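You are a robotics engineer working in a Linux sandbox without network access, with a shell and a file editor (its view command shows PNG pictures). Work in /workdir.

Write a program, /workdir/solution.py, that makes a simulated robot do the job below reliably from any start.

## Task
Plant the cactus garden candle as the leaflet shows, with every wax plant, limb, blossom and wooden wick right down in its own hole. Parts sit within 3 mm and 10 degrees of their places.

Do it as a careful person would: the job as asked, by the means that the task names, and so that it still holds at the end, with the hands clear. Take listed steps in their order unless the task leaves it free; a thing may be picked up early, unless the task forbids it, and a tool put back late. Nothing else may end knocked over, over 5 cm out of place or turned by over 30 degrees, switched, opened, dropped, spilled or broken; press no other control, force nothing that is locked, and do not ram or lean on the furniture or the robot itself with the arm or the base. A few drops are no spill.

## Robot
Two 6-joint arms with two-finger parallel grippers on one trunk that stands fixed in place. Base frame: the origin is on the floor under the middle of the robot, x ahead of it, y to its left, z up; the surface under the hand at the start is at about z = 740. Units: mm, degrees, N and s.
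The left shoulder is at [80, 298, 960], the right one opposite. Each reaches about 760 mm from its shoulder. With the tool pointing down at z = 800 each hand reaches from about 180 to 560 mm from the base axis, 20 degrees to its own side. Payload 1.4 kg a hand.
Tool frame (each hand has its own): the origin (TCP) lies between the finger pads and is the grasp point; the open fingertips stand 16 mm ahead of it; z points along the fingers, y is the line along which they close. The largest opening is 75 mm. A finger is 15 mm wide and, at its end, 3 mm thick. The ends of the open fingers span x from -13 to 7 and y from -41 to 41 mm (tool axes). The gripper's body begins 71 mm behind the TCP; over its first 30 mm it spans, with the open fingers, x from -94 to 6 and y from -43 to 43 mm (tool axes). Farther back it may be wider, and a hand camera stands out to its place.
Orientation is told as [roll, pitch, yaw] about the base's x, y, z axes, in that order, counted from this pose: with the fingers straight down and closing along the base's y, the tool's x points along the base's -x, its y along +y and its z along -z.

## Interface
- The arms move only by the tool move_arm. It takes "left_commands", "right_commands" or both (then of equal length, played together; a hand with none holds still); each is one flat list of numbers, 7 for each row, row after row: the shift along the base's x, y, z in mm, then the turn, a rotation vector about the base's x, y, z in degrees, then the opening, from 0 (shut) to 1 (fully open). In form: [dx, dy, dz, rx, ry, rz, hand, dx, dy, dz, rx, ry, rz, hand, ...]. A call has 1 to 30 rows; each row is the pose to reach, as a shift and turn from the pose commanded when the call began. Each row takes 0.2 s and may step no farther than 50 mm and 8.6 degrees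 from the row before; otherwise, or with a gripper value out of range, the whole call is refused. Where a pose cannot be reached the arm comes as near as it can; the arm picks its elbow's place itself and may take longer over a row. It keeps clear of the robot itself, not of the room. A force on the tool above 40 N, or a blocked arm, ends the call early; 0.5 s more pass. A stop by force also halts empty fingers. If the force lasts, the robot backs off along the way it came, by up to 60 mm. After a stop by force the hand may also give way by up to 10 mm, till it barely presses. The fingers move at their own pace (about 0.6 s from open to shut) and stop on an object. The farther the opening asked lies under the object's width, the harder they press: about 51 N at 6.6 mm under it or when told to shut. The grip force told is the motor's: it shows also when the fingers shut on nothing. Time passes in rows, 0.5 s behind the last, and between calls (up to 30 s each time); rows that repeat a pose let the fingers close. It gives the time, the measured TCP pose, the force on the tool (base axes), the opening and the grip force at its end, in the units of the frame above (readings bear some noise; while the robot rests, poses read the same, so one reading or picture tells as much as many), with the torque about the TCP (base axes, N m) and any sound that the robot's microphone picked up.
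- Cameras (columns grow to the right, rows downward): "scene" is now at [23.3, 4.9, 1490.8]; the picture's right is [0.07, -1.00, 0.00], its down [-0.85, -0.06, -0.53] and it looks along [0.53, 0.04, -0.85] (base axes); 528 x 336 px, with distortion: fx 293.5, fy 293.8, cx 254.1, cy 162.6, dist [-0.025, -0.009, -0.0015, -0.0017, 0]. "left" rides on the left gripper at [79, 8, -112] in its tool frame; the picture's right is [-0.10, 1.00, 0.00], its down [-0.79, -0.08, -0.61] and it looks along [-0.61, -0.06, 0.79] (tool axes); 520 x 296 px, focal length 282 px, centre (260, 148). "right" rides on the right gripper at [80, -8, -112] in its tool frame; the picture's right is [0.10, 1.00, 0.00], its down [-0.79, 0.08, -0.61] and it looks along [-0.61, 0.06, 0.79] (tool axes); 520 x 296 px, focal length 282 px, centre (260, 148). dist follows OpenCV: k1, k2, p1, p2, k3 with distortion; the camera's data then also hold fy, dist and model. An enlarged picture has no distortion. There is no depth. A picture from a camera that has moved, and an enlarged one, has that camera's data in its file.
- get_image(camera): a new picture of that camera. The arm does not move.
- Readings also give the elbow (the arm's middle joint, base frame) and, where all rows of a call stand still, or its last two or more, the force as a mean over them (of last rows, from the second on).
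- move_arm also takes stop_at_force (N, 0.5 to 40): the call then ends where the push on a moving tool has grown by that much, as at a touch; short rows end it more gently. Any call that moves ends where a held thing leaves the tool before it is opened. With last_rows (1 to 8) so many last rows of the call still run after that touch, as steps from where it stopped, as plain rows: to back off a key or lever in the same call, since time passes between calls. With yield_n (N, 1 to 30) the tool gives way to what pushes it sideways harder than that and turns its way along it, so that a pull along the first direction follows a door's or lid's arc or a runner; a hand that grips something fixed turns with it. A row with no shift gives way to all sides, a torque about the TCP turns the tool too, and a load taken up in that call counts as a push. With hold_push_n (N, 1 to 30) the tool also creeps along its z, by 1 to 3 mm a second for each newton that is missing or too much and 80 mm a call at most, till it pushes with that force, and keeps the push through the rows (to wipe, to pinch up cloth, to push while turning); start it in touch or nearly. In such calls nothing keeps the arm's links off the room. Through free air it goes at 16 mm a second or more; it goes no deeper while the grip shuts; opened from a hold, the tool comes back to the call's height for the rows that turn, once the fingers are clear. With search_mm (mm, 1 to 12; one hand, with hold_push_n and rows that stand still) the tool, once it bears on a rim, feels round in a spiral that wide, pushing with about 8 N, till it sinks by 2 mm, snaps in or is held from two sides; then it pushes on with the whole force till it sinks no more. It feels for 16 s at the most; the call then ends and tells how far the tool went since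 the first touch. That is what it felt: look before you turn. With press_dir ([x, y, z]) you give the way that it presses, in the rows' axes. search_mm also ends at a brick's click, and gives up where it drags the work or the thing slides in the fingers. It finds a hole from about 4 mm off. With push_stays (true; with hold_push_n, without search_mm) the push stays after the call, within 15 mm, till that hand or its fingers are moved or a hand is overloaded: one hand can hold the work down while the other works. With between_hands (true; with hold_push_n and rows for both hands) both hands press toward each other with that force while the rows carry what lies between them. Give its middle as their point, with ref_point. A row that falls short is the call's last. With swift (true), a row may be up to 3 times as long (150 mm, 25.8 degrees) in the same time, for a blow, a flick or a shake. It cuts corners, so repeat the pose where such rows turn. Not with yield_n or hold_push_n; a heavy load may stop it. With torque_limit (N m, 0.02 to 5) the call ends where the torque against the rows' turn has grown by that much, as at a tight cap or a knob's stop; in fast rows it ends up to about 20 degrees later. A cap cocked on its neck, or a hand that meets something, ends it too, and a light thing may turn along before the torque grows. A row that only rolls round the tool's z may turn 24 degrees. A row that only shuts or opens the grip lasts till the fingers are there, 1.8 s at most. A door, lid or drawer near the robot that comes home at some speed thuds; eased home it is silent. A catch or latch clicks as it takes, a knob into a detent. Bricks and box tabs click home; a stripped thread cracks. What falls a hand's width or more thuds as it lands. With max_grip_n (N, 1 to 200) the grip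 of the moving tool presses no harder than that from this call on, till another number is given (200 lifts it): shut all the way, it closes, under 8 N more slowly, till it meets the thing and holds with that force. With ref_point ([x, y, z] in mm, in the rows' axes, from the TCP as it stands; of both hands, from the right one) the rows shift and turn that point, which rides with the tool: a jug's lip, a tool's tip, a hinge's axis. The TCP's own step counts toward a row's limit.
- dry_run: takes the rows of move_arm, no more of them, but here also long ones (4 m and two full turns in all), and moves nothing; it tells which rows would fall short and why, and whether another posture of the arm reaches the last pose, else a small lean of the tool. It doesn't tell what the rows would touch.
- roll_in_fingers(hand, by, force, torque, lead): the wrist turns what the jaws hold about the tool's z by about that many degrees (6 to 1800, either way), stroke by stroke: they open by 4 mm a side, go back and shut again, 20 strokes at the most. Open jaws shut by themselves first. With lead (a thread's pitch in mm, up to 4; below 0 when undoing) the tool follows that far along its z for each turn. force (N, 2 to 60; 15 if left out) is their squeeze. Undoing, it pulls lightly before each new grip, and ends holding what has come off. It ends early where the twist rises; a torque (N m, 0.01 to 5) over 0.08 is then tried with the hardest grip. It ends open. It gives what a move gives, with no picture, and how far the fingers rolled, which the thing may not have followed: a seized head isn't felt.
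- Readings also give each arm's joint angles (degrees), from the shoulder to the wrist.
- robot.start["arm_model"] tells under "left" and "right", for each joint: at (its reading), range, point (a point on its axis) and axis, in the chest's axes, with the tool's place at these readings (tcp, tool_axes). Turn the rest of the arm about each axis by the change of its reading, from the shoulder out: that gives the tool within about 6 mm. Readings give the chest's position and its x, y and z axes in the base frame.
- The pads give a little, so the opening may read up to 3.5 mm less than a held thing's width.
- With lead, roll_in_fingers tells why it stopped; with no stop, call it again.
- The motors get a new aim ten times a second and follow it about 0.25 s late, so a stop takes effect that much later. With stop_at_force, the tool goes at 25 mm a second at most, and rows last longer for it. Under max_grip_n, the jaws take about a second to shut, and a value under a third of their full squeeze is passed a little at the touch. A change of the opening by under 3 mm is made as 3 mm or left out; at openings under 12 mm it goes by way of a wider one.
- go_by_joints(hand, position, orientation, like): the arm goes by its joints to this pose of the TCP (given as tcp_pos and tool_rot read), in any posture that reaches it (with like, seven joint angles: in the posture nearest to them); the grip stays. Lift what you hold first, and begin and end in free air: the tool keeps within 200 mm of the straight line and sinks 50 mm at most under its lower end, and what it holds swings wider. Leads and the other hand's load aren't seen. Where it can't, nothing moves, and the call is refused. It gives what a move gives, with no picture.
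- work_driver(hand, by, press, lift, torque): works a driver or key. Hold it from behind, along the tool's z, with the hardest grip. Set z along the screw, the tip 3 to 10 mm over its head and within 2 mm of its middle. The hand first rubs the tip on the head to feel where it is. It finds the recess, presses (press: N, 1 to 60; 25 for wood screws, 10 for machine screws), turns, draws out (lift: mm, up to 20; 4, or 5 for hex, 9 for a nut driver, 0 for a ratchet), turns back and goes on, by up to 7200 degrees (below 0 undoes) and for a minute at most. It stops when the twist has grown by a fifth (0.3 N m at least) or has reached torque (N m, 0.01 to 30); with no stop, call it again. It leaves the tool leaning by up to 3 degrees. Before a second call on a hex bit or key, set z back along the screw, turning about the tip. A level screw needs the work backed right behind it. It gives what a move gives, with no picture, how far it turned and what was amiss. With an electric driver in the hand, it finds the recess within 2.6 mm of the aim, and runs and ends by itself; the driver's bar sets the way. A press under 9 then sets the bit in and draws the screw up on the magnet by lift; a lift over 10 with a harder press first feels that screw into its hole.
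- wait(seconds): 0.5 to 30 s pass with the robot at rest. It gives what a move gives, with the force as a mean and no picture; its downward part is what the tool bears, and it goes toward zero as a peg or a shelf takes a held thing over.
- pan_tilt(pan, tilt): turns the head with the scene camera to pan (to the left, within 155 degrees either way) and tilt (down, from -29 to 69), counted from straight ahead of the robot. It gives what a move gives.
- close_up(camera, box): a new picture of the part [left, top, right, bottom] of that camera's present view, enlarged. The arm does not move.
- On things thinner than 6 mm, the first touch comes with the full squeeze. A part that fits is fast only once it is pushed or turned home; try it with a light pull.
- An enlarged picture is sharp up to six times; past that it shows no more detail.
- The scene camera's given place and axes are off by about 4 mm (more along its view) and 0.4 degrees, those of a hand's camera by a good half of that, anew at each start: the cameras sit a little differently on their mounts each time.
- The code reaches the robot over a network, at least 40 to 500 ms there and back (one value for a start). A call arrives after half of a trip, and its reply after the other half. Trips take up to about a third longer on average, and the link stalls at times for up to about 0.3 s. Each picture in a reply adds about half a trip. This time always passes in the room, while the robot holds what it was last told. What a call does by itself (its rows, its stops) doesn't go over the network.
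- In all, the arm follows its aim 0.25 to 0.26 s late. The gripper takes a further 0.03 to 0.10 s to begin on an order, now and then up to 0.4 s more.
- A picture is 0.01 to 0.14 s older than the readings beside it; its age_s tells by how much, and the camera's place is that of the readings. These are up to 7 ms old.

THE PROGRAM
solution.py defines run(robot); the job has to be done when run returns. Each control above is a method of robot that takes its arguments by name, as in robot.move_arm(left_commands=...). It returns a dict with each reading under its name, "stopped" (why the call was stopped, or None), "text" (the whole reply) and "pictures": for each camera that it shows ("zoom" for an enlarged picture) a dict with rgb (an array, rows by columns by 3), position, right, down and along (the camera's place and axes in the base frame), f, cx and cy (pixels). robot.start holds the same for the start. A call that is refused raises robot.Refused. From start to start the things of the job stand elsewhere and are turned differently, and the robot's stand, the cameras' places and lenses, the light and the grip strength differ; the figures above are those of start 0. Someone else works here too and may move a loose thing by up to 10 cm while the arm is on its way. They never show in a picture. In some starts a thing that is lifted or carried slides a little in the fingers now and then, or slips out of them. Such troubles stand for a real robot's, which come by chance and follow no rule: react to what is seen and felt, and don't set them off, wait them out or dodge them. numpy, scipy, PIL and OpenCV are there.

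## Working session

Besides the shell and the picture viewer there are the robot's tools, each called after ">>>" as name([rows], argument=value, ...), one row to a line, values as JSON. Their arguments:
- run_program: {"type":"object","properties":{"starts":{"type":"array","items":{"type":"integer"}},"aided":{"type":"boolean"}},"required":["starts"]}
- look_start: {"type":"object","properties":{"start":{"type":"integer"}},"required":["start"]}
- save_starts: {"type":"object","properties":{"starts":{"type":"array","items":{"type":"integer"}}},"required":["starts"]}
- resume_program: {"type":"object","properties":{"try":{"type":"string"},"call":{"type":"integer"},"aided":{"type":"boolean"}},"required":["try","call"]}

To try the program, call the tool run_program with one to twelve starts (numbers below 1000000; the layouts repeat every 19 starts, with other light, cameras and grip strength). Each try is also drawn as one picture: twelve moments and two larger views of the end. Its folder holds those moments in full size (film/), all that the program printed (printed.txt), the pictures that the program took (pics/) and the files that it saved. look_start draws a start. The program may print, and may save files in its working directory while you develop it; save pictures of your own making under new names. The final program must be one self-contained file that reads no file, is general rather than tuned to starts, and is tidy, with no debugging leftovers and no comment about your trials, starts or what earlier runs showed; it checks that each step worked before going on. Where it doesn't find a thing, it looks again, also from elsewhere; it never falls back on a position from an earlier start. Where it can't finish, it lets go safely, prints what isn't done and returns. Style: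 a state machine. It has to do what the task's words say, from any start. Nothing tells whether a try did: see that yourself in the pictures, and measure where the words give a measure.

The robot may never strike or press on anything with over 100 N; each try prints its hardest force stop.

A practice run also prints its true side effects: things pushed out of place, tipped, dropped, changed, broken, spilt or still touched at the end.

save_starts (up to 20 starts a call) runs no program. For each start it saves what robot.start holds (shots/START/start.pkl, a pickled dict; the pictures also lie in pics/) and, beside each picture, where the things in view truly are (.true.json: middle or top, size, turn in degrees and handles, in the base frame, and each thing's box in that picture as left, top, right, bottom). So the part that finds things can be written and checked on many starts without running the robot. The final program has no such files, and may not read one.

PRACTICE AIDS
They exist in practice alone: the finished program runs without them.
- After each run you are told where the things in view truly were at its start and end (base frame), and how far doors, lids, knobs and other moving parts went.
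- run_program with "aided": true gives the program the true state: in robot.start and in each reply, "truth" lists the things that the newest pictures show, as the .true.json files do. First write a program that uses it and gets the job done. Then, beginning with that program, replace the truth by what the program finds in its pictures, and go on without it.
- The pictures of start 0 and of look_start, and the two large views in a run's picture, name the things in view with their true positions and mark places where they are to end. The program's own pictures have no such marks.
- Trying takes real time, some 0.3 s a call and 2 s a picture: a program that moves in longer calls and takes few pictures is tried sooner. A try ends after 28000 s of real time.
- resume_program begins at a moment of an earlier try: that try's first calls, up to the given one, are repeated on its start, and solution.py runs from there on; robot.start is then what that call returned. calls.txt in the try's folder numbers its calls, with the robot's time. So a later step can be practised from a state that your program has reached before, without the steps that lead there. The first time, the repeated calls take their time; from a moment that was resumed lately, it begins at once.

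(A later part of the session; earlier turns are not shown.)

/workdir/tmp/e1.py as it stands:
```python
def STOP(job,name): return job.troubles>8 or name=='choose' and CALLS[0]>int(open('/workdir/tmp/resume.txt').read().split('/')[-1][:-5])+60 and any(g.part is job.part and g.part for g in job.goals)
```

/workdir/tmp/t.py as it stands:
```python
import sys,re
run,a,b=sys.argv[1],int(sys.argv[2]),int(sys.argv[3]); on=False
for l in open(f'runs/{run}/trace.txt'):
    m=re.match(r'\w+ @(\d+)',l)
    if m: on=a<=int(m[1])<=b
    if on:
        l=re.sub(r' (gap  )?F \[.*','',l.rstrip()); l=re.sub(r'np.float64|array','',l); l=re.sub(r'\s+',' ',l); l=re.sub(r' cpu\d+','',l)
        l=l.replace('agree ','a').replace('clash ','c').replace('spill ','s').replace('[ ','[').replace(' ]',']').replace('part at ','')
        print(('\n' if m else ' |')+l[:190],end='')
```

```bash
cd /workdir; ls runs/044_start83/cp | sort -n | tr '\n' ' '; echo /workdir/runs/044_start83/cp/402.pkl > tmp/resume.txt; sh build.sh src/dev3.py src/dev4.py tmp/e1.py; python tmp/t.py 044_start93 640 790 | cut -c1-600; python tmp/t.py 044_start92 900 1010 | cut -c1-500
```

```text
85.pkl 286.pkl 301.pkl 332.pkl 340.pkl 349.pkl 364.pkl 378.pkl 402.pkl 439.pkl 572.pkl 693.pkl 706.pkl 734.pkl 867.pkl 881.pkl 907.pkl 1034.pkl 1049.pkl 1077.pkl 1209.pkl 1224.pkl 1256.pkl 1382.pkl 1504.pkl 1630.pkl 1752.pkl 1768.pkl 1789.pkl 1814.pkl 1843.pkl 1969.pkl 1986.pkl 2015.pkl 2137.pkl 2149.pkl 2181.pkl 2294.pkl 2310.pkl 2341.pkl 2440.pkl 2458.pkl 2489.pkl 2603.pkl 2617.pkl 2650.pkl 2748.pkl 2763.pkl 2795.pkl 2894.pkl 2906.pkl 2930.pkl 3044.pkl 3060.pkl 3091.pkl 3212.pkl 3226.pkl 3253.pkl 3352.pkl 3388.pkl 3511.pkl 
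insert @648 t749 | r creep [0.4 0.3 -0.8] | press 1.5 0 [0.7 -1.1 7.9] | press 0.8 2.5 [0.5 -0.9 7.9] | press 0.8 4 [-0.6 -1.4 7.2] | press 1.0 5.5 [0.5 -0.7 6.6] | press 1.5 0 [-0.7 0.9 5.9] | press 1.5 0 [0.5 0.1 5.6] | press 1.5 2 [2. 0.2 4.8] | press 2.5 3 [1.4 0.7 3.6] | press 0.5 0 [1.1 -0.5 4.7] | refit#34 teal small barrel True a0.45 c0.03 s0.09 moved [0.8 -2.3 0.9] [0. -0.3 -0.4] r(0.4)[0.3 -0.2] | withdraw True 31 | TROUBLE it has not gone into its hole
recover @663 t799
check_hold @664 t801 | refit#35 teal small barrel True a0.52 c0.05 s0.06 moved [-0.1 -0.2 0.5] [0.7 0.3 -0.6] r(0.4)[0. -0.]
plan_on @666 t801
line_up @666 t801 cost 1.1 lean 41 to [-32. 20. 783.] | r creep [1.9 1.8 3.] | refit#36 teal small barrel True a0.52 c0.05 s0.05 moved [1.1 -1.2 1.4] [0.6 0.4 -0.1] r(0.4)[0.1 -0.1]
insert @671 t805 | r creep [-0.6 0.9 1.5] | r creep [0.6 -1. 0.3] | r creep [-0.5 -1.7 -1.] | press 1.5 0 [-0.1 -0. 7.5] | press 0.8 2.5 [0.8 -0.1 7.7] | press 0.8 4 [0.6 0.1 7.8] | press 1.0 5.5 [-0.9 0.5 8.] | press 0.5 0 [-0.8 0.2 7.8] | withdraw True 32 | TROUBLE it has not gone into its hole
recover @682 t845
check_hold @683 t847 | refit#37 teal small barrel True a0.50 c0.06 s0.06 moved [-1.9 0.8 0.2] [-0.7 -0.6 -0.7] r(0.4)[0.1 0.2]
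plan_on @685 t847
line_up @685 t847 cost 1.9 lean 41 to [-32. 20. 783.] | r creep [0.5 -0.4 4.] | refit#38 teal small barrel True a0.45 c0.06 s0.01 moved [0.2 0.2 0.8] [0.6 0.5 -0.1] r(0.4)[-0.1 -0.]
insert @691 t852 | r creep [-0.1 1.8 -0.2] | r creep [1.2 0.7 1.4] | r creep [0.1 0.8 -1.1] | press 1.5 0 [-0.2 1. 7.7] | press 0.8 2.5 [0.2 0.1 8.1] | press 0.8 4 [-0. -0.2 8.2] | press 1.0 5.5 [0.1 0. 8.1] | press 0.5 0 [0.2 -0.4 8.] | withdraw True 30 | TROUBLE it has not gone into its hole
recover @702 t889
check_hold @703 t891 | refit#39 teal small barrel True a0.49 c0.06 s0.04 moved [0.1 0.4 0.2] [0.9 0.8 -0.2] r(0.4)[-0.1 -0.]
plan_on @705 t891
line_up @705 t891 cost 0.5 lean 43 to [-55. -350. 763.] | r creep [1.2 -0.9 2.4] | refit#40 teal small barrel True a0.31 c0.01 s0.02 moved [0.2 -2.3 -2.5] [-2.6 0.6 -0.4] l(0.4)[-0.7 -0.3] r(2.0)[-0.3 -2.2] s(1.0)[-0.3 -0.] l(0.4)[-0.7 -0.4]
insert @723 t919 | r creep [0. -1.2 2.4] | r creep [-0.4 0. -1.8] | press 1.5 0 [-0. -0.6 6.5] | press 0.8 2.5 [0.4 -0.9 6.7] | press 0.8 4 [0.3 -2.6 7.1] | press 1.0 5.5 [-0.4 -1.8 6.7] | press 1.5 0 [-0.3 -1.3 6.2] | press 1.5 0 [-0.1 -1.1 6.1] | press 1.5 2 [0.5 0.6 6.2] | press 2.5 3 [0.2 0.6 5.8] | press 0.5 0 [0.6 0.5 6.7] | withdraw True 26 | TROUBLE it has not gone into its hole
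recover @737 t972
check_hold @738 t974 | refit#41 teal small barrel True FAR a0.38 c0.02 s0.03 moved [-3. -3. 1.2] [-16.1 9.5 -4.4] l(0.4)[-0.1 0.3] r(0.4)[0.3 0.1] s(1.0)[0. -0.2]
plan_on @742 t974
set_down @742 t974 | r creep [1.4 1.6 2.2]
take_stock @751 t996 | holes 12.0 shift 0.1 | identify teal [-151. 50. 766.] [('teal small barrel', ([-131.9, 54.5, 766.1]), ([-0.59, -0.8 , 0.1]), (0.92))]
choose @767 t1008
pick @767 t1008 teal small barrel right cost 3.1 lean 47 w 37 at [-132. 54. 766.] tilt 84 | r creep [-2.3 -1.2 -0.6] | refit#42 teal small barrel True a0.80 c0.00 s0.00 moved [0.2 0.5 -0.1] [-0.4 0.3 -2.1] l(0.5)[0. -0.] r(2.0)[0.6 -0.7] | r creep [-0.4 -0.7 0.1] | closed right 34.1 15.7 | withdraw True 33
check_hold @778 t1028 | refit#43 teal small barrel True a0.27 c0.04 s0.02 moved [-0.2 0.2 0.2] [-1.5 1.1 0.2] l(0.5)[-0.3 0.] r(1.0)[0.5 -0.3]
plan_on @782 t1028
line_up @782 t1028 cost 0.5 lean 35 to [-32. 20. 783.] | r creep [0.5 0.3 3.3] | refit#44 teal small barrel True FAR a0.49 c0.00 s0.04 moved [-2.1 0.1 -2.4] [3.8 6.3 -0.1] r(0.4)[0. 0.]

release @906 t1113 | refit#63 white pale rosette True a0.69 c0.00 s0.02 moved [-0.1 -0.2 0.9] [0.3 0.1 -0.] l(0.4)[0.1 0.1] r(0.4)[0. -0.1] s(1.0)[0.5 0.]
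take_stock @912 t1118 | holes 12.0 shift 0.1
choose @920 t1129
pick @920 t1129 green arm right cost 1.8 lean 53 w 17 at [12. -384. 757.] tilt 0 | r creep [-0.2 0.9 1.6] | refit#64 green arm True a0.79 c0.00 s0.00 moved [-0. 0.1 0.1] [0.4 -0.2 0.2] r(2.0)[0.9 1.8] s(1.0)[0.3 0.] | r creep [-0. -0.6 0.1] | closed right 16.4 16.1 | withdraw True 32
check_hold @931 t1149 | refit#65 green arm True a0.55 c0.00 s0.00 moved [0. -0.3 -0.1] [-1.6 -0.8 0.2] r(1.0)[0.2 -0.1]
plan_on @933 t1149
line_up @933 t1149 cost 1.6 lean 52 to [30. 37. 824.] | r creep [1.1 1.1 5.5] | refit#66 green trunk True a0.61 c0.00 s0.00 moved [0.1 -0. 0.] [-0.5 -0.3 0.4] l(2.0)[-0.3 0.4] r(2.0)[-1.2 1.1] | refit#67 green trunk True a0.56 c0.00 s0.00 moved [0.1 -0. 0.] [-0. 0. -0.1] l(0.7)[0.1 0.2] r(0.4)[-0. -0.] l(0.7)[0.1 0.1] | refit#68 green arm True a0.26 c0.00 s0.00 moved [3. -0.3 1.1] [0.1 -7.5 -0.2] l(0.5)[1.3 0.3] r(0.3)[0.3 -1.] l(0.5)[1.3 0.1]
insert @944 t1162 | TROUBLE the right arm does not reach there
recover @944 t1162
check_hold @945 t1165 | refit#69 green arm True a0.20 c0.00 s0.00 moved [-1.3 -0. 0.] [0.1 1.9 0.1] l(0.4)[-0. 0.1] r(0.3)[-0. 0.]
plan_on @947 t1165
line_up @947 t1165 cost 3.9 lean 52 to [30. 37. 824.] | TROUBLE the right arm does not reach there
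recover @949 t1167
check_hold @950 t1168 | refit#70 green arm True a0.19 c0.00 s0.00 moved [-3. 2.9 -1.6] [0.3 4.1 -0.3] l(0.4)[-0.2 0.1] r(2.0)[-0.3 1.8]
plan_on @953 t1168
line_up @953 t1168 cost 4.0 lean 52 to [30. 37. 824.] | r creep [0.7 -0.3 0.5] | refit#71 green trunk True a0.72 c0.00 s0.00 moved [-0. 0. 0.] [0.1 -0.3 -0.5] l(0.3)[-0. 0.2] r(2.0)[0.8 1.2] | refit#72 green trunk True a0.64 c0.00 s0.00 moved [0.1 -0. 0.] [0. -0.1 -0.1] l(0.3)[-0. 0.] r(0.4)[0. -0.] l(0.3)[-0. 0.1] | refit#73 green arm True a0.29 c0.00 s0.00 moved [0.6 -2. -0.9] [-1.2 0.6 0.] l(0.3)[-0.4 0.] r(0.3)[-0.4 0.6] l(0.3)[-0.3 -0.1]
insert @960 t1174 | r creep [-0.4 1.4 0.3] | r creep [-0.8 -0.1 -3.2] | press 1.5 0 [-1.6 -0.5 4.] | press 1.5 0 [0.2 1.2 -0.6] | press 0.5 0 [0.5 0.3 -0.2] | refit#74 green arm True a0.09 c0.00 s0.00 moved [0.1 -0.2 -0.1] [0. -0.3 -0.] l(0.3)[0. -0.] r(1.0)[-0.1 -0.]
release @969 t1187 | refit#75 green arm True a0.31 c0.00 s0.00 moved [-0. -0. 0.7] [0.5 -0. 0.1] l(0.3)[-0. -0.] r(1.0)[-0.3 0.2]
take_stock @974 t1192 | holes 12.0 shift 0.1
choose @982 t1204
pick @982 t1204 green arm right cost 0.4 lean 45 w 17 at [-13. -318. 757.] tilt 0 | r creep [-2.1 1.8 0.2] | refit#76 green arm True a0.84 c0.00 s0.00 moved [0.8 0.1 0.3] [-0.1 -0.9 0.1] r(0.4)[0. 0.2] | r creep [0.4 1.7 0.3] | r creep [0.1 -0.5 0.5] | closed right 16.0 16.9 | withdraw True 30
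check_hold @994 t1226 | refit#77 green arm True a0.39 c0.00 s0.00 moved [0.1 0.3 0.6] [0.2 -0.3 0.] r(0.4)[0. 0.1]
plan_on @996 t1226
line_up @996 t1226 cost 0.0 lean 44 to [30. -27. 836.] | r creep [0.8 1.4 5.2] | refit#78 green trunk True a0.56 c0.00 s0.00 moved [0.1 0. 0.] [0.1 0.5 1.9] l(2.0)[-2. -0.6] r(2.0)[1.4 1.1] | refit#79 green trunk True a0.59 c0.00 s0.00 moved [0.1 0.1 -0.] [0.3 -0. 0.6] l(0.4)[0. 0.] r(0.4)[0.1 -0.] l(0.4)[-0. 0.1] | refit#80 green arm True a0.40 c0.00 s0.00 moved [-1.5 -0.7 0.2] [0.6 -1.2 0.] l(0.3)[-0. -0.] r(0.3)[0. -0.] l(0.3)[-0. -0.1]
insert @1006 t1237 | r creep [-0.3 0.2 -0.4] | press 1.5 0 [-2.8 -2.5 3.7] | press 1.5 0 [-0.7 -1.1 1.1] | press 0.5 0 [-0.2 -0.8 1.4] | refit#81 green arm True a0.13 c0.00 s0.00 moved [0.3 0.2 -0.5] [0.1 -0.2 0.] l(0.3)[0. 0.] r(1.0)[-0. -0.4]
```

>>> resume_program(try="044_start83", call=402)

```text
start 83: the program ran to its end; ended at 604 s after 89 calls; force stops 0; side effects: none; picture: runs/045_start83/film.png
truly, at the start (base frame, mm): large barrel cactus middle [553.0, 230.0, 777.0], turned -89.0 degrees; tall cactus trunk middle [520.0, 237.0, 792.0], turned -90.0 degrees; small barrel cactus middle [527.0, 424.0, 767.0], turned -114.0 degrees; large cactus pad middle [553.0, -170.0, 785.0], turned 0.0 degrees; cactus arm middle [421.0, -367.0, 769.0], turned 3.0 degrees; cactus arm middle [267.0, -271.0, 748.0], turned 90.0 degrees; small cactus pad middle [458.0, 225.0, 774.0], turned -90.0 degrees; small cactus pad middle [458.0, 300.0, 774.0], turned -90.0 degrees; pink blossom middle [417.0, 291.0, 760.0], turned -42.0 degrees; yellow blossom middle [417.0, -111.0, 760.0], turned -110.0 degrees; orange blossom middle [503.0, -214.0, 760.0], turned -92.0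 degrees; purple rosette middle [631.0, -263.0, 751.0], turned -123.0 degrees; green rosette middle [377.0, -67.0, 762.0], turned -3.0 degrees; red rosette middle [367.0, 152.0, 763.0], turned 109.0 degrees; blue rosette middle [328.0, 299.0, 762.0], turned 78.0 degrees; wooden wick middle [363.0, -245.0, 769.0], turned -90.0 degrees
truly, at the end (base frame, mm): large barrel cactus middle [539.0, 128.0, 797.0], turned -107.0 degrees; tall cactus trunk middle [543.0, 35.0, 822.0], turned -90.0 degrees; small barrel cactus middle [527.0, 424.0, 767.0], turned -114.0 degrees; large cactus pad middle [543.0, -64.0, 805.0], turned -87.0 degrees; cactus arm middle [421.0, -367.0, 769.0], turned 3.0 degrees; cactus arm middle [267.0, -271.0, 748.0], turned 90.0 degrees; small cactus pad middle [458.0, 225.0, 774.0], turned -90.0 degrees; small cactus pad middle [458.0, 300.0, 774.0], turned -90.0 degrees; pink blossom middle [417.0, 291.0, 760.0], turned -42.0 degrees; yellow blossom middle [417.0, -111.0, 760.0], turned -110.0 degrees; orange blossom middle [503.0, -214.0, 760.0], turned -92.0 degrees; purple rosette middle [631.0, -263.0, 751.0], turned -123.0 degrees; green rosette middle [377.0, -67.0, 762.0], turned -3.0 degrees; red rosette middle [367.0, 152.0, 763.0], turned 109.0 degrees; blue rosette middle [328.0, 299.0, 762.0], turned 78.0 degrees; white rosette middle [551.0, -351.0, 762.0], turned 163.0 degrees
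planted 3 missing ['brown wick', 'brown wick', 'teal small barrel', 'purple leafy rosette', 'green plump rosette', 'red rose', 'blue plump rosette', 'white pale rosette', 'green arm', 'green arm', 'lime small pad', 'lime small pad', 'yellow blossom', 'pink blossom', 'orange blossom'] real 366 cpu 7 mem 316
```

```bash
cd /workdir; python tmp/t.py 044_start93 560 650 | cut -c1-900; python tmp/t.py 044_start93 780 830 | cut -c1-600; python tmp/f.py 044_start93 31 32 33 36 38 40
```

```text
check_hold @560 t634 | refit#27 teal small barrel True FAR a0.39 c0.06 s0.00 moved [3.1 -0.3 -1.3] [-1.5 -9.5 -0.7] l(0.4)[0. -0.]
plan_on @562 t634
line_up @562 t634 cost 0.2 lean 28 to [-32. 20. 783.] | l creep [3.2 -0.3 4.] | refit#28 teal small barrel True FAR a0.37 c0.00 s0.02 moved [4.5 3.1 -2.3] [22.1 16.5 -2.8] l(0.4)[0.1 0.2] r(0.5)[-0.1 0.4] r(0.5)[0.3 -0.6] | withdraw True 30
plan_on @574 t650
line_up @574 t650 cost 4.0 lean 50 to [-150. -200. 763.] | l creep [1.9 -1.5 4.] | refit#29 teal small barrel True FAR a0.36 c0.02 s0.04 moved [1.7 4.4 -2.5] [16.6 -2.9 -3.] l(2.0)[0.1 2.5] r(0.4)[0.1 -0.6] r(0.4)[0.3 0.4] | withdraw True 29
plan_on @592 t675
line_up @592 t675 cost 7.3 lean 64 to [-150. 200. 763.] | l creep [2.7 0.2 2.3] | refit#30 teal small barrel True FAR a0.40 c0.02 s0.01 moved [1.4 0.8 2.2] [16.4 1.5 -9.9] l(2.0)[0.7 -0.5] r(0.4)[-0. 0.4] s(1.0)[-0. -0.8] r(0.4)[0.2 -0.4] | withdraw True 36
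plan_on @609 t699
hand_over @609 t699 cost 7.1 w 37 | r creep [0.9 0.2 0.5] | refit#31 teal small barrel True a0.28 c0.02 s0.10 moved [1.6 1.3 1.7] [0.7 0.4 -0.1] l(0.4)[0.2 0.3] r(2.0)[-0.6 -0.3] s(1.0)[0.1 0.3] | r creep [0.2 -0.4 0.2] | closed right 36.7 16.2
check_hold @628 t728 | refit#32 teal small barrel True a0.34 c0.02 s0.06 moved [-1.1 0.4 0.4] [0.4 -0.1 -0.1] l(0.4)[0.1 0.1] r(0.4)[-0.3 0.] s(1.0)[-0.6 0.7]
plan_on @634 t728
line_up @634 t728 cost 0.5 lean 36 to [-32. 20. 783.] | r creep [1.6 1.7 5.4] | refit#33 teal small barrel True a0.32 c0.03 s0.03 moved [-1.3 0.5 -0.9] [1.5 4.3 0.1] l(0.6)[-1.1 0.5] r(0.4)[-0.4 -0.3]
insert @648 t749 | r creep [0.4 0.3 -0.8] | press 1.5 0 [0.7 -1.1 7.9] | press 0.8 2.5 [0.5 -0.9 7.9] | press 0.8 4 [-0.6 -1.4 7.2] | press 1.0 5.5 [0.5 -0.7 6.6] | press 1.5 0 [-0.7 0.9 5.9] | press 1.5 0 [0.5 0.1 5.6] | press 1.5 2 [2. 0.2 4.8] | press 2.5 3 [1.4 0.7 3.6] | press 0.5 0 [1.1 -0.5 4.7] | refit#34 teal small barrel True a0.45 c0.03 s0.09 moved [0.8 -2.3 0.9] [0. -0.3 -0.4] r(0.4)[0.3 -0.2] | withdraw True 31 | TROUBLE it has not gone into its hole

plan_on @782 t1028
line_up @782 t1028 cost 0.5 lean 35 to [-32. 20. 783.] | r creep [0.5 0.3 3.3] | refit#44 teal small barrel True FAR a0.49 c0.00 s0.04 moved [-2.1 0.1 -2.4] [3.8 6.3 -0.1] r(0.4)[0. 0.]
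insert @793 t1044 | r creep [0.7 -0. 0.5] | press 1.5 0 [-0.6 0.2 4.4] | press 1.5 0 [-0.4 0.4 -0.9] | press 0.5 0 [0.1 0.1 -0.5] | refit#45 teal small barrel True a0.41 c0.00 s0.07 moved [0.1 0.4 -0.1] [0.1 0.2 0.] r(0.4)[-0.1 0.]
release @800 t1054 | refit#46 teal small barrel True a0.74 c0.00 s0.00 moved [0.1 0.1 -0.3] [-0.1 0.6 -0.3] l(0.6)[-0.1 0.2] r(0.4)[-0.2 -0.1]
take_stock @805 t1058 | holes 12.0 shift 0.1
choose @813 t1069
pick @813 t1069 purple leafy rosette right cost 1.7 lean 15 w 31 at [-171. -141. 757.] tilt 0 | r creep [1.4 1.2 2.] | refit#47 purple leafy rosette True a0.87 c0.00 s0.00 moved [0.7 1.2 0.3] [-0.1 -0.1 -0.1] r(0.4)[0.1 0.3] | r creep [0.6 -0.5 -1.] | closed right 28.0 15.6 | withdraw True 34
check_hold @823 t1088 | refit#48 purple leafy rosette True a0.57 c0.00 s0.00 moved [0.7 1.1 1.3] [0. -0.2 0.1] r(0.4)[0.1 0.2]
plan_on @825 t1088
line_up @825 t1088 cost 1.8 lean 15 to [-34. 112. 783.] | r creep [-0.4 -0.3 -1.2] | refit#49 purple leafy rosette True a0.25 c0.00 s0.02 moved [0.3 -0.9 0.1] [-0.6 0.3 0.3] l(0.4)[-0.1 -0.5] r(0.4)[-0. 0.1] s(0.4)[0. -0.5] l(0.5)[-0. 0.1]
```

```bash
cd /workdir; cat src/00_head.py src/10_kin.py src/20_board.py src/30_view.py
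```

```text
import re
from contextlib import suppress
from dataclasses import dataclass
from functools import cache, cached_property

import cv2
import numpy as np
from scipy import ndimage
from scipy.sparse.csgraph import dijkstra
from scipy.spatial import ConvexHull, cKDTree
from scipy.spatial.distance import cdist
from scipy.spatial.transform import Rotation


# ---------------------------------------------------------------- geometry
UP = np.array([0.0, 0, 1])
CROSS = np.vstack([np.eye(3), -np.eye(3)])


def rotation(v):
    return cv2.Rodrigues(np.asarray(v, float))[0]


def rotvec(R):
    return Rotation.from_matrix(R).as_rotvec()


def axis_turn(axis, degrees):
    """Rotation matrices about axis 0, 1 or 2, one for each of the angles."""
    a = np.radians(np.asarray(degrees, float))
    R = np.zeros(a.shape + (3, 3))
    i, j = (axis + 1) % 3, (axis + 2) % 3
    R[..., axis, axis] = 1
    R[..., i, i] = R[..., j, j] = np.cos(a)
    R[..., j, i] = np.sin(a)
    R[..., i, j] = -np.sin(a)
    return R


def frame(R=np.eye(3), p=(0, 0, 0)):
    R, p = np.asarray(R, float), np.asarray(p, float)
    T = np.zeros(np.broadcast_shapes(R.shape[:-2], p.shape[:-1]) + (4, 4))
    T[..., :3, :3], T[..., :3, 3], T[..., 3, 3] = R, p, 1
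    return T


def inverse(T):
    Rt = np.swapaxes(T[..., :3, :3], -1, -2)
    return frame(Rt, -(Rt @ T[..., :3, 3:])[..., 0])


def apply(T, X):
    X = np.asarray(X, float)
    if X.ndim == 1:
        return T[..., :3, :3] @ X + T[..., :3, 3]
    return X @ np.swapaxes(T[..., :3, :3], -1, -2) + T[..., None, :3, 3]


def shifted(T, d):
    T = T.copy()
    T[..., :3, 3] += d
    return T


def twist(x):
    """Frames of small shifts x[..., :3] in mm and turns x[..., 3:] in degrees."""
    if x.ndim == 1:
        return frame(rotation(np.radians(x[3:])), x[:3])
    return frame(Rotation.from_rotvec(x[:, 3:], degrees=True).as_matrix(), x[:, :3])


def unit(v):
    return v / np.linalg.norm(v, axis=-1, keepdims=True)


def apart(A, B):
    """Distance in mm and angle in degrees between two frames."""
    return (np.linalg.norm(A[:3, 3] - B[:3, 3]),
            np.degrees(np.linalg.norm(rotvec(A[:3, :3].T @ B[:3, :3]))))


def blend(A, B, t):
    R = rotation(t * rotvec(B[:3, :3] @ A[:3, :3].T)) @ A[:3, :3]
    return frame(R, A[:3, 3] + t * (B[:3, 3] - A[:3, 3]))


def tool_turn(heading, lean, roll=0.0):
    """Tool axes with the fingers leaning from straight down toward a heading."""
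    return axis_turn(2, heading) @ axis_turn(1, -np.asarray(lean, float)) @ DOWN @ axis_turn(2, roll)


# -------------------------------------------------------------- kinematics
DOWN = np.diag([-1.0, 1.0, -1.0])
SIDE = {"left": 1, "right": -1}
OTHER = {"left": "right", "right": "left"}
UPPER_ARM, FOREARM, FOREARM_BEND, WRIST_LINK = 264.0, 252.24, 13.76, 74.0
WRIST_TO_TCP = np.array([44.03, 0.0, 166.3])
FLANGE = np.array([[0.0, 0, 1], [0, 1, 0], [-1, 0, 0]])
LOW = np.array([-120.0, -88, 19, -88, -88, -118])
HIGH = np.array([120.0, 118, 175, 88, 88, 118])


def links(hand, q):
    """Frames of the upper arm, forearm, wrist and tool for joints (heading, shoulder, elbow, pitch, yaw, roll)."""
    q = np.asarray(q, float)
    Rz = axis_turn(2, q[..., 0])
    fore = q[..., 1] + q[..., 2] - 90
    Ru, Rf, Rw = (Rz @ axis_turn(1, angle) for angle in (q[..., 1], fore - FOREARM_BEND, fore + q[..., 3]))
    shoulder = np.array([60.0, 300.0 * SIDE[hand], 960.0]) + 20 * Rz[..., 0]
    elbow = shoulder + UPPER_ARM * Ru[..., 2]
    wrist = elbow + FOREARM * Rf[..., 0]
    R = Rw @ axis_turn(2, q[..., 4]) @ axis_turn(0, q[..., 5]) @ FLANGE
    tcp = wrist + WRIST_LINK * Rw[..., 0] + R @ WRIST_TO_TCP
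    return frame(Ru, shoulder), frame(Rf, elbow), frame(Rw, wrist), frame(R, tcp)


def forward(hand, q):
    return links(hand, q)[-1]


def backward(hand, T):
    """Joints for tool frames, and the degrees that they keep from their ends and from full stretch."""
    R = T[..., :3, :3]
    c = T[..., :3, 3] - R @ WRIST_TO_TCP - np.array([60.0, 300.0 * SIDE[hand], 960.0])
    heading = np.degrees(np.arctan2(c[..., 1], c[..., 0]))
    M = axis_turn(2, -heading) @ R @ FLANGE.T
    yaw = np.degrees(np.arcsin(np.clip(M[..., 1, 0], -1, 1)))
    pitch = np.arctan2(-M[..., 2, 0], M[..., 0, 0])
    roll = np.degrees(np.arctan2(-M[..., 1, 2], M[..., 1, 1]))
    r = np.hypot(c[..., 0], c[..., 1]) - 20 - WRIST_LINK * np.cos(pitch)
    z = c[..., 2] + WRIST_LINK * np.sin(pitch)
    cos = (r * r + z * z - UPPER_ARM ** 2 - FOREARM ** 2) / (2 * UPPER_ARM * FOREARM)
    bend = np.arccos(np.clip(cos, -1, 1))
    shoulder = np.degrees(np.arctan2(r, z) - np.arctan2(FOREARM * np.sin(bend), UPPER_ARM + FOREARM * np.cos(bend)))
    elbow = np.degrees(bend) + FOREARM_BEND
    q = np.stack([heading, shoulder, elbow, np.degrees(pitch) - shoulder - elbow + 90, yaw, roll], -1)
    return q, np.minimum(np.minimum(q - LOW, HIGH - q).min(-1), 110 * (1 - cos))


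def read_pose(reply, hand):
    R = Rotation.from_euler("xyz", reply[hand + "_tool_rot"], degrees=True).as_matrix()
    return frame(R @ DOWN, reply[hand + "_tcp_pos"])


# --------------------------------------------------------------- the board
# Places are told in the board's frame: x and y from the middle of the trough,
# x toward the leaflet, and z from the floor.
TABLE, BOARD, STAND_TOP, WAX, RIM = 740.0, 749.0, 763.0, 783.0, 785.0
CHAMFER = 0.8
ROUND, WIDE_SLOT, SHORT_SLOT, THIN_SLOT = (5.6, 5.6), (5.0, 12.0), (4.0, 8.0), (2.6, 12.6)
TROUGH_HOLES = {
    "large barrel": (26, 98, ROUND), "trunk": (30, 5, WIDE_SLOT), "large pad": (30, -94, WIDE_SLOT),
    "left wick": (2, 55, THIN_SLOT), "right wick": (2, -48, THIN_SLOT),
    "purple rosette": (-34, 112, ROUND), "green rosette": (-34, 68, ROUND), "small barrel": (-32, 20, ROUND),
    "red rosette": (-34, -28, ROUND), "blue rosette": (-34, -71, ROUND), "white rosette": (-34, -114, ROUND)}
STANDS = np.array([(x, side * y, STAND_TOP) for x in (40, -55, -150) for y in (200, 275, 350) for side in (1, -1)])
SLOTTED_STANDS = {(40, 275): (WIDE_SLOT, 0), (40, -200): (WIDE_SLOT, 0), (-55, 200): (SHORT_SLOT, -90),
                  (-55, 275): (SHORT_SLOT, -90), (-150, -275): (THIN_SLOT, -90), (-150, -350): (THIN_SLOT, -90)}
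ROUND_STANDS = np.array([stand for stand in STANDS if tuple(stand[:2]) not in SLOTTED_STANDS])
MARKS = np.vstack([[(x, y, WAX) for x, y, _ in TROUGH_HOLES.values()], ROUND_STANDS])
MARK_SIZES = np.array([size for _, _, size in TROUGH_HOLES.values()] + [ROUND] * len(ROUND_STANDS))
HOLES = ([((x, y, WAX), size, -90) for x, y, size in TROUGH_HOLES.values()]
         + [(stand, *SLOTTED_STANDS.get(tuple(stand[:2]), (ROUND, 0))) for stand in STANDS])


# ----------------------------------------------------------------- pictures
# Each colour runs from its chroma in plain light to that in light thrown back by wood and wax.
COLOURS = {"blue": (-0.35 + 0.32j, -0.17 + 0.1j), "purple": (0.38 + 0.62j, 0.6 + 0.45j),
           "pink": (0.72 + 0.4j, 0.95 + 0.3j), "red": (1.0 + 0.03j, 1.4 - 0.1j), "brown": (0.55 - 0.46j, 0.75 - 0.62j),
           "orange": (0.62 - 1.0j, 0.95 - 1.3j), "yellow": (0.16 - 1.1j, 0.4 - 1.7j),
           "lime": (-0.13 - 0.82j, 0.03 - 1.15j), "green": (-0.72 - 0.58j, -0.3 - 0.75j),
           "teal": (-0.72 - 0.05j, -0.45 - 0.25j), "plain": (0j, 0.33 - 0.47j)}
BOARD_CHROMA = 0.08 - 0.11j


def off_colour(chroma, colour):
    a, b = COLOURS[colour]
    along = (chroma - a) / (b - a)
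    return abs(b - a) * np.abs(along - np.clip(along.real, 0, 1))


def alike(a, b):
    """Whether two colours may be taken for each other."""
    return a == b or {a, b} in ({"green", "lime"}, {"green", "teal"}, {"lime", "yellow"}, {"pink", "red"},
                                {"pink", "purple"}, {"orange", "brown"}, {"teal", "blue"})


def colour_cast(views):
    """The cast of a camera, from how it shows the board."""
    X = np.array([(x, y, BOARD) for x in range(-200, -70, 10) for y in range(-390, 400, 10)])
    chroma = np.concatenate([view.chroma[tuple(view.project(X[view.shows(X, 2)]).astype(int).T[::-1])] + view.cast
                             for view in views]) - BOARD_CHROMA
    chroma = chroma[np.abs(chroma) < 0.16]
    return complex(np.median(chroma.real), np.median(chroma.imag)) if len(chroma) > 50 else 0j


def given_pose(picture):
    u, _, vt = np.linalg.svd(np.array([picture["right"], picture["down"], picture["along"]]).T)
    return frame(u @ vt, picture["position"])


class View:
    """A picture with the place of its camera."""

    def __init__(self, picture, pose, cast=0j):
        self.rgb, self.f, self.cast = np.asarray(picture["rgb"]), picture["f"], cast
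        self.centre = np.array([picture["cx"], picture["cy"]], float)
        self.size = np.array(self.rgb.shape[1::-1])
        self.given, self.pose, self.slack = given_pose(picture), pose, 1.0
        self.hand, self.robot = None, []

    @cached_property
    def chroma(self):
        """Colour apart from brightness: red over green as the real part, blue over green as the imaginary one."""
        logs = np.log(cv2.GaussianBlur(self.rgb.astype(np.float32), (0, 0), 0.8) + 4)
        return (logs[..., 0] - logs[..., 1] + 1j * (logs[..., 2] - logs[..., 1]) - self.cast).astype(np.complex64)

    @cached_property
    def nearest(self):
        """How far each pixel's chroma lies from the nearest colour of a part."""
        return np.min([off_colour(self.chroma, colour) for colour in COLOURS if colour != "plain"], axis=0)

    @cached_property
    def plain(self):
        return off_colour(self.chroma, "plain")

    @property
    def eye(self):
        return self.pose[:3, 3]

    def project(self, X, pose=None):
        Y = apply(inverse(self.pose if pose is None else pose), X)
        return self.centre + self.f * Y[..., :2] / np.maximum(Y[..., 2:], 1)

    def rays(self, uv):
        d = (np.asarray(uv, float) - self.centre) / self.f
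        return unit(np.concatenate([d, np.ones_like(d[..., :1])], -1)) @ self.pose[:3, :3].T

    def ground(self, uv, z):
        d = self.rays(uv)
        return self.eye + d * (z - self.eye[2]) / d[..., 2:]

    def scale(self, X):
        """Pixels to the millimetre at these places."""
        return self.f / np.maximum((X - self.eye) @ self.pose[:3, 2], 1)

    def mend(self, miss, slack):
        """Takes in that things appear some millimetres from where they were expected in the picture."""
        way = -self.pose[:3, :2] @ miss
        self.pose, self.slack = shifted(self.pose, way), max(slack, 0.3)
        if self.hand and self.hand.wide and apart(self.hand.wide.given, self.given)[0] < 1:
            self.hand.mend(way, self.slack)
        self.robot = [(solid, shifted(pose, way)) for solid, pose in self.robot]

    def shows(self, X, border=0):
        uv = self.project(X)
        return ((uv > border) & (uv < self.size - border)).all(-1) & (self.scale(X) < self.f / 30)


def dark_spots(rgb, size):
    """Column, row and area of the dark spots up to that size on even ground."""
    grey = cv2.GaussianBlur(rgb[..., :2].mean(2).astype(np.float32), (0, 0), 0.6)
    ground = cv2.morphologyEx(grey, cv2.MORPH_CLOSE, np.ones((size, size)))
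    dark = 1 - grey / (ground + 1)
    labels, _ = ndimage.label((dark > 0.22) & (ground > 50))
    spots = []
    for label, (rows, cols) in enumerate(ndimage.find_objects(labels), 1):
        window = np.s_[max(rows.start - 3, 0):rows.stop + 3, max(cols.start - 3, 0):cols.stop + 3]
        spot = (labels[window] == label).astype(np.uint8)
        extent = (rows.stop - rows.start, cols.stop - cols.start)
        if spot.shape != (extent[0] + 6, extent[1] + 6) or max(extent) > 2.5 * size or spot.sum() < 4:
            continue
        near = cv2.dilate(spot, np.ones((3, 3))) > 0
        ring = grey[window][(cv2.dilate(spot, np.ones((5, 5))) > 0) & ~near]
        peak = dark[window][near].max()
        if peak > 0.3 and ring.min() > 0.72 * np.median(ring):
            weight = np.clip(dark[window] / peak - 0.3, 0, 0.4) * near / 0.4
            row, col = ndimage.center_of_mass(weight)
            spots.append((cols.start - 2.5 + col, rows.start - 2.5 + row, weight.sum()))
    return np.array(spots).reshape(-1, 3)


def dark_mouths(view, holes, sizes):
    """Middles and areas in pixels of the dark parts of chamfered holes, and the sine of the view's slope."""
    sight = unit(holes - view.eye)
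    sine = np.maximum(-sight[:, 2], 0.05)
    away = unit(sight * [1, 1, 0])
    hidden = CHAMFER * np.maximum(np.sqrt(1 - sine ** 2) / sine - 1, 0)
    share = np.maximum(1 - hidden * (np.abs(away[:, :2]) / sizes).max(1), 0.01)
    area = sizes.prod(1) * np.where(sizes[:, 0] == sizes[:, 1], np.pi / 4, 1) * share * sine
    slant = sight @ view.pose[:3, 2]
    return holes + away * hidden[:, None] / 2 - [0, 0, CHAMFER], area * view.scale(holes) ** 2 / np.maximum(slant, 0.3), sine


def lay_holes(holes, pairs, points, stretch):
    """Lays a pattern of holes on some points, by some pairs of its holes; gives how many lie well, and its frame."""
    spots, holes = points @ [1, 1j, 0], holes @ [1, 1j, 0]
    tree, best = cKDTree(points[:, :2]), (0, np.eye(4))
    for a, b in pairs:
        factors = (spots[:, None] - spots) / (holes[a] - holes[b])
        for i, j in np.argwhere(np.abs(np.abs(factors) - 1) < stretch):
            laid = (np.append(holes, 0) - holes[a]) * factors[i, j] + spots[i]
            misses = tree.query(np.c_[laid.real, laid.imag][:-1])[0]
            score = np.maximum(1 - (misses / 4) ** 2, 0).sum()
            if score > best[0]:
                best = score, frame(axis_turn(2, np.angle(factors[i, j], deg=True)), [laid[-1].real, laid[-1].imag, 0])
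    return best


class Calibration:
    """Learns a camera's errors from the holes of the trough and the stands.

    model(reading, x) gives the camera's frames for rows x of errors. These have
    a lasting part of about `spread`, and a part of about `play` that differs
    from picture to picture.
    """

    def __init__(self, model, spread, play):
        self.model, self.spread, self.play = model, np.array(spread, float), np.array(play, float)
        self.prior = np.zeros(len(spread))
        self.errors, self.doubt = self.prior.copy(), np.diag(self.spread ** 2)
        self.sightings = []

    def linearise(self, reading, view, X):
        steps = np.vstack([np.zeros(len(self.errors)), 0.01 * np.eye(len(self.errors))])
        uv = view.project(X, self.model(reading, self.errors + steps))
        return uv[0], np.moveaxis(uv[1:] - uv[0], 0, -1) / 0.01

    def match(self, reading, view, free):
        """Pairs the free holes with dark spots, by the largest set of pairs that agree."""
        X, areas, sine = dark_mouths(view, MARKS, MARK_SIZES)
        seen = free & view.shows(X, -25) & (sine > 0.22) & (areas > 3)
        if not seen.any():
            return X[:0], X[:0, :2]
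        X, areas = X[seen], areas[seen]
        spots = dark_spots(view.rgb, int(np.clip(9 * view.scale(X).max(), 11, 61)) | 1)
        uv, J = self.linearise(reading, view, X)
        fits = (spots[:, 2] > 0.5 * areas[:, None]) & (spots[:, 2] < 1.5 * areas[:, None] + 12)
        noise = (0.4 + 0.5 * np.sqrt(self.doubt[0, 0])) ** 2 * np.eye(2)

        def misfits(x, doubt):
            S = np.linalg.inv(J @ doubt @ J.transpose(0, 2, 1) + noise)
            miss = spots[:, :2] - (uv + J @ x)[:, None]
            return miss, S, np.where(fits, np.einsum("nmi,nij,nmj->nm", miss, S, miss), np.inf)

        def grow(i, j):
            x, doubt, pairs, cost = 0 * self.errors, self.doubt + np.diag(self.play ** 2), {}, 0
            while True:
                miss, S, misfit = misfits(x, doubt)
                if pairs:
                    misfit[list(pairs)] = misfit[:, list(pairs.values())] = np.inf
                    i, j = np.unravel_index(misfit.argmin(), misfit.shape)
                if misfit[i, j] > 14:
                    return len(pairs) - cost / 20, pairs
                gain = doubt @ J[i].T @ S[i]
                x, doubt, cost = x + gain @ miss[i, j], doubt - gain @ J[i] @ doubt, cost + misfit[i, j]
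                pairs[i] = j

        first = misfits(0 * self.errors, self.doubt + np.diag(self.play ** 2))[2]
        seeds = sorted(map(tuple, np.argwhere(first < 14)), key=lambda pair: first[pair])
        best, tried = (0, {}), set()
        for seed in seeds[:40]:
            if seed not in tried:
                grown = grow(*seed)
                tried |= set(grown[1].items())
                best = max(best, grown, key=lambda found: found[0])
        return X[list(best[1])], spots[list(best[1].values()), :2]

    def weigh(self, reading, view, X, seen):
        """Slopes and misses of one picture, and the weights that allow for its play."""
        uv, J = self.linearise(reading, view, X)
        J, miss = J.reshape(-1, len(self.errors)), (seen - uv).ravel()
        noise = np.repeat(0.15 ** 2 + (0.08 * view.scale(X)) ** 2, 2)
        play = J * self.play ** 2 @ J.T
        left = noise * np.linalg.solve(play + J @ self.doubt @ J.T + np.diag(noise), miss)
        return J, miss, np.linalg.inv(play + np.diag(noise + left ** 2))

    def learn(self, reading, view, free):
        """Takes in a picture; gives the errors at that picture and the number of holes found."""
        X, seen = self.match(reading, view, free)
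        if len(X) < (2 if len(self.sightings) > 4 else 7):
            return self.errors, 0
        if len(X) > 3:
            self.sightings = self.sightings[:12] + self.sightings[12:][-24:] + [(reading, view, X, seen)]
            for _ in range(4 if len(self.sightings) < 8 else 1):
                H, g = np.diag(self.spread ** -2.0), (self.prior - self.errors) / self.spread ** 2
                for J, miss, W in [self.weigh(*sighting) for sighting in self.sightings]:
                    H, g = H + J.T @ W @ J, g + J.T @ W @ miss
                self.doubt = np.linalg.inv(H)
                self.errors = self.errors + self.doubt @ g
        J, miss, W = self.weigh(reading, view, X, seen)
        return self.errors + self.play ** 2 * (J.T @ W @ miss), len(X)
```

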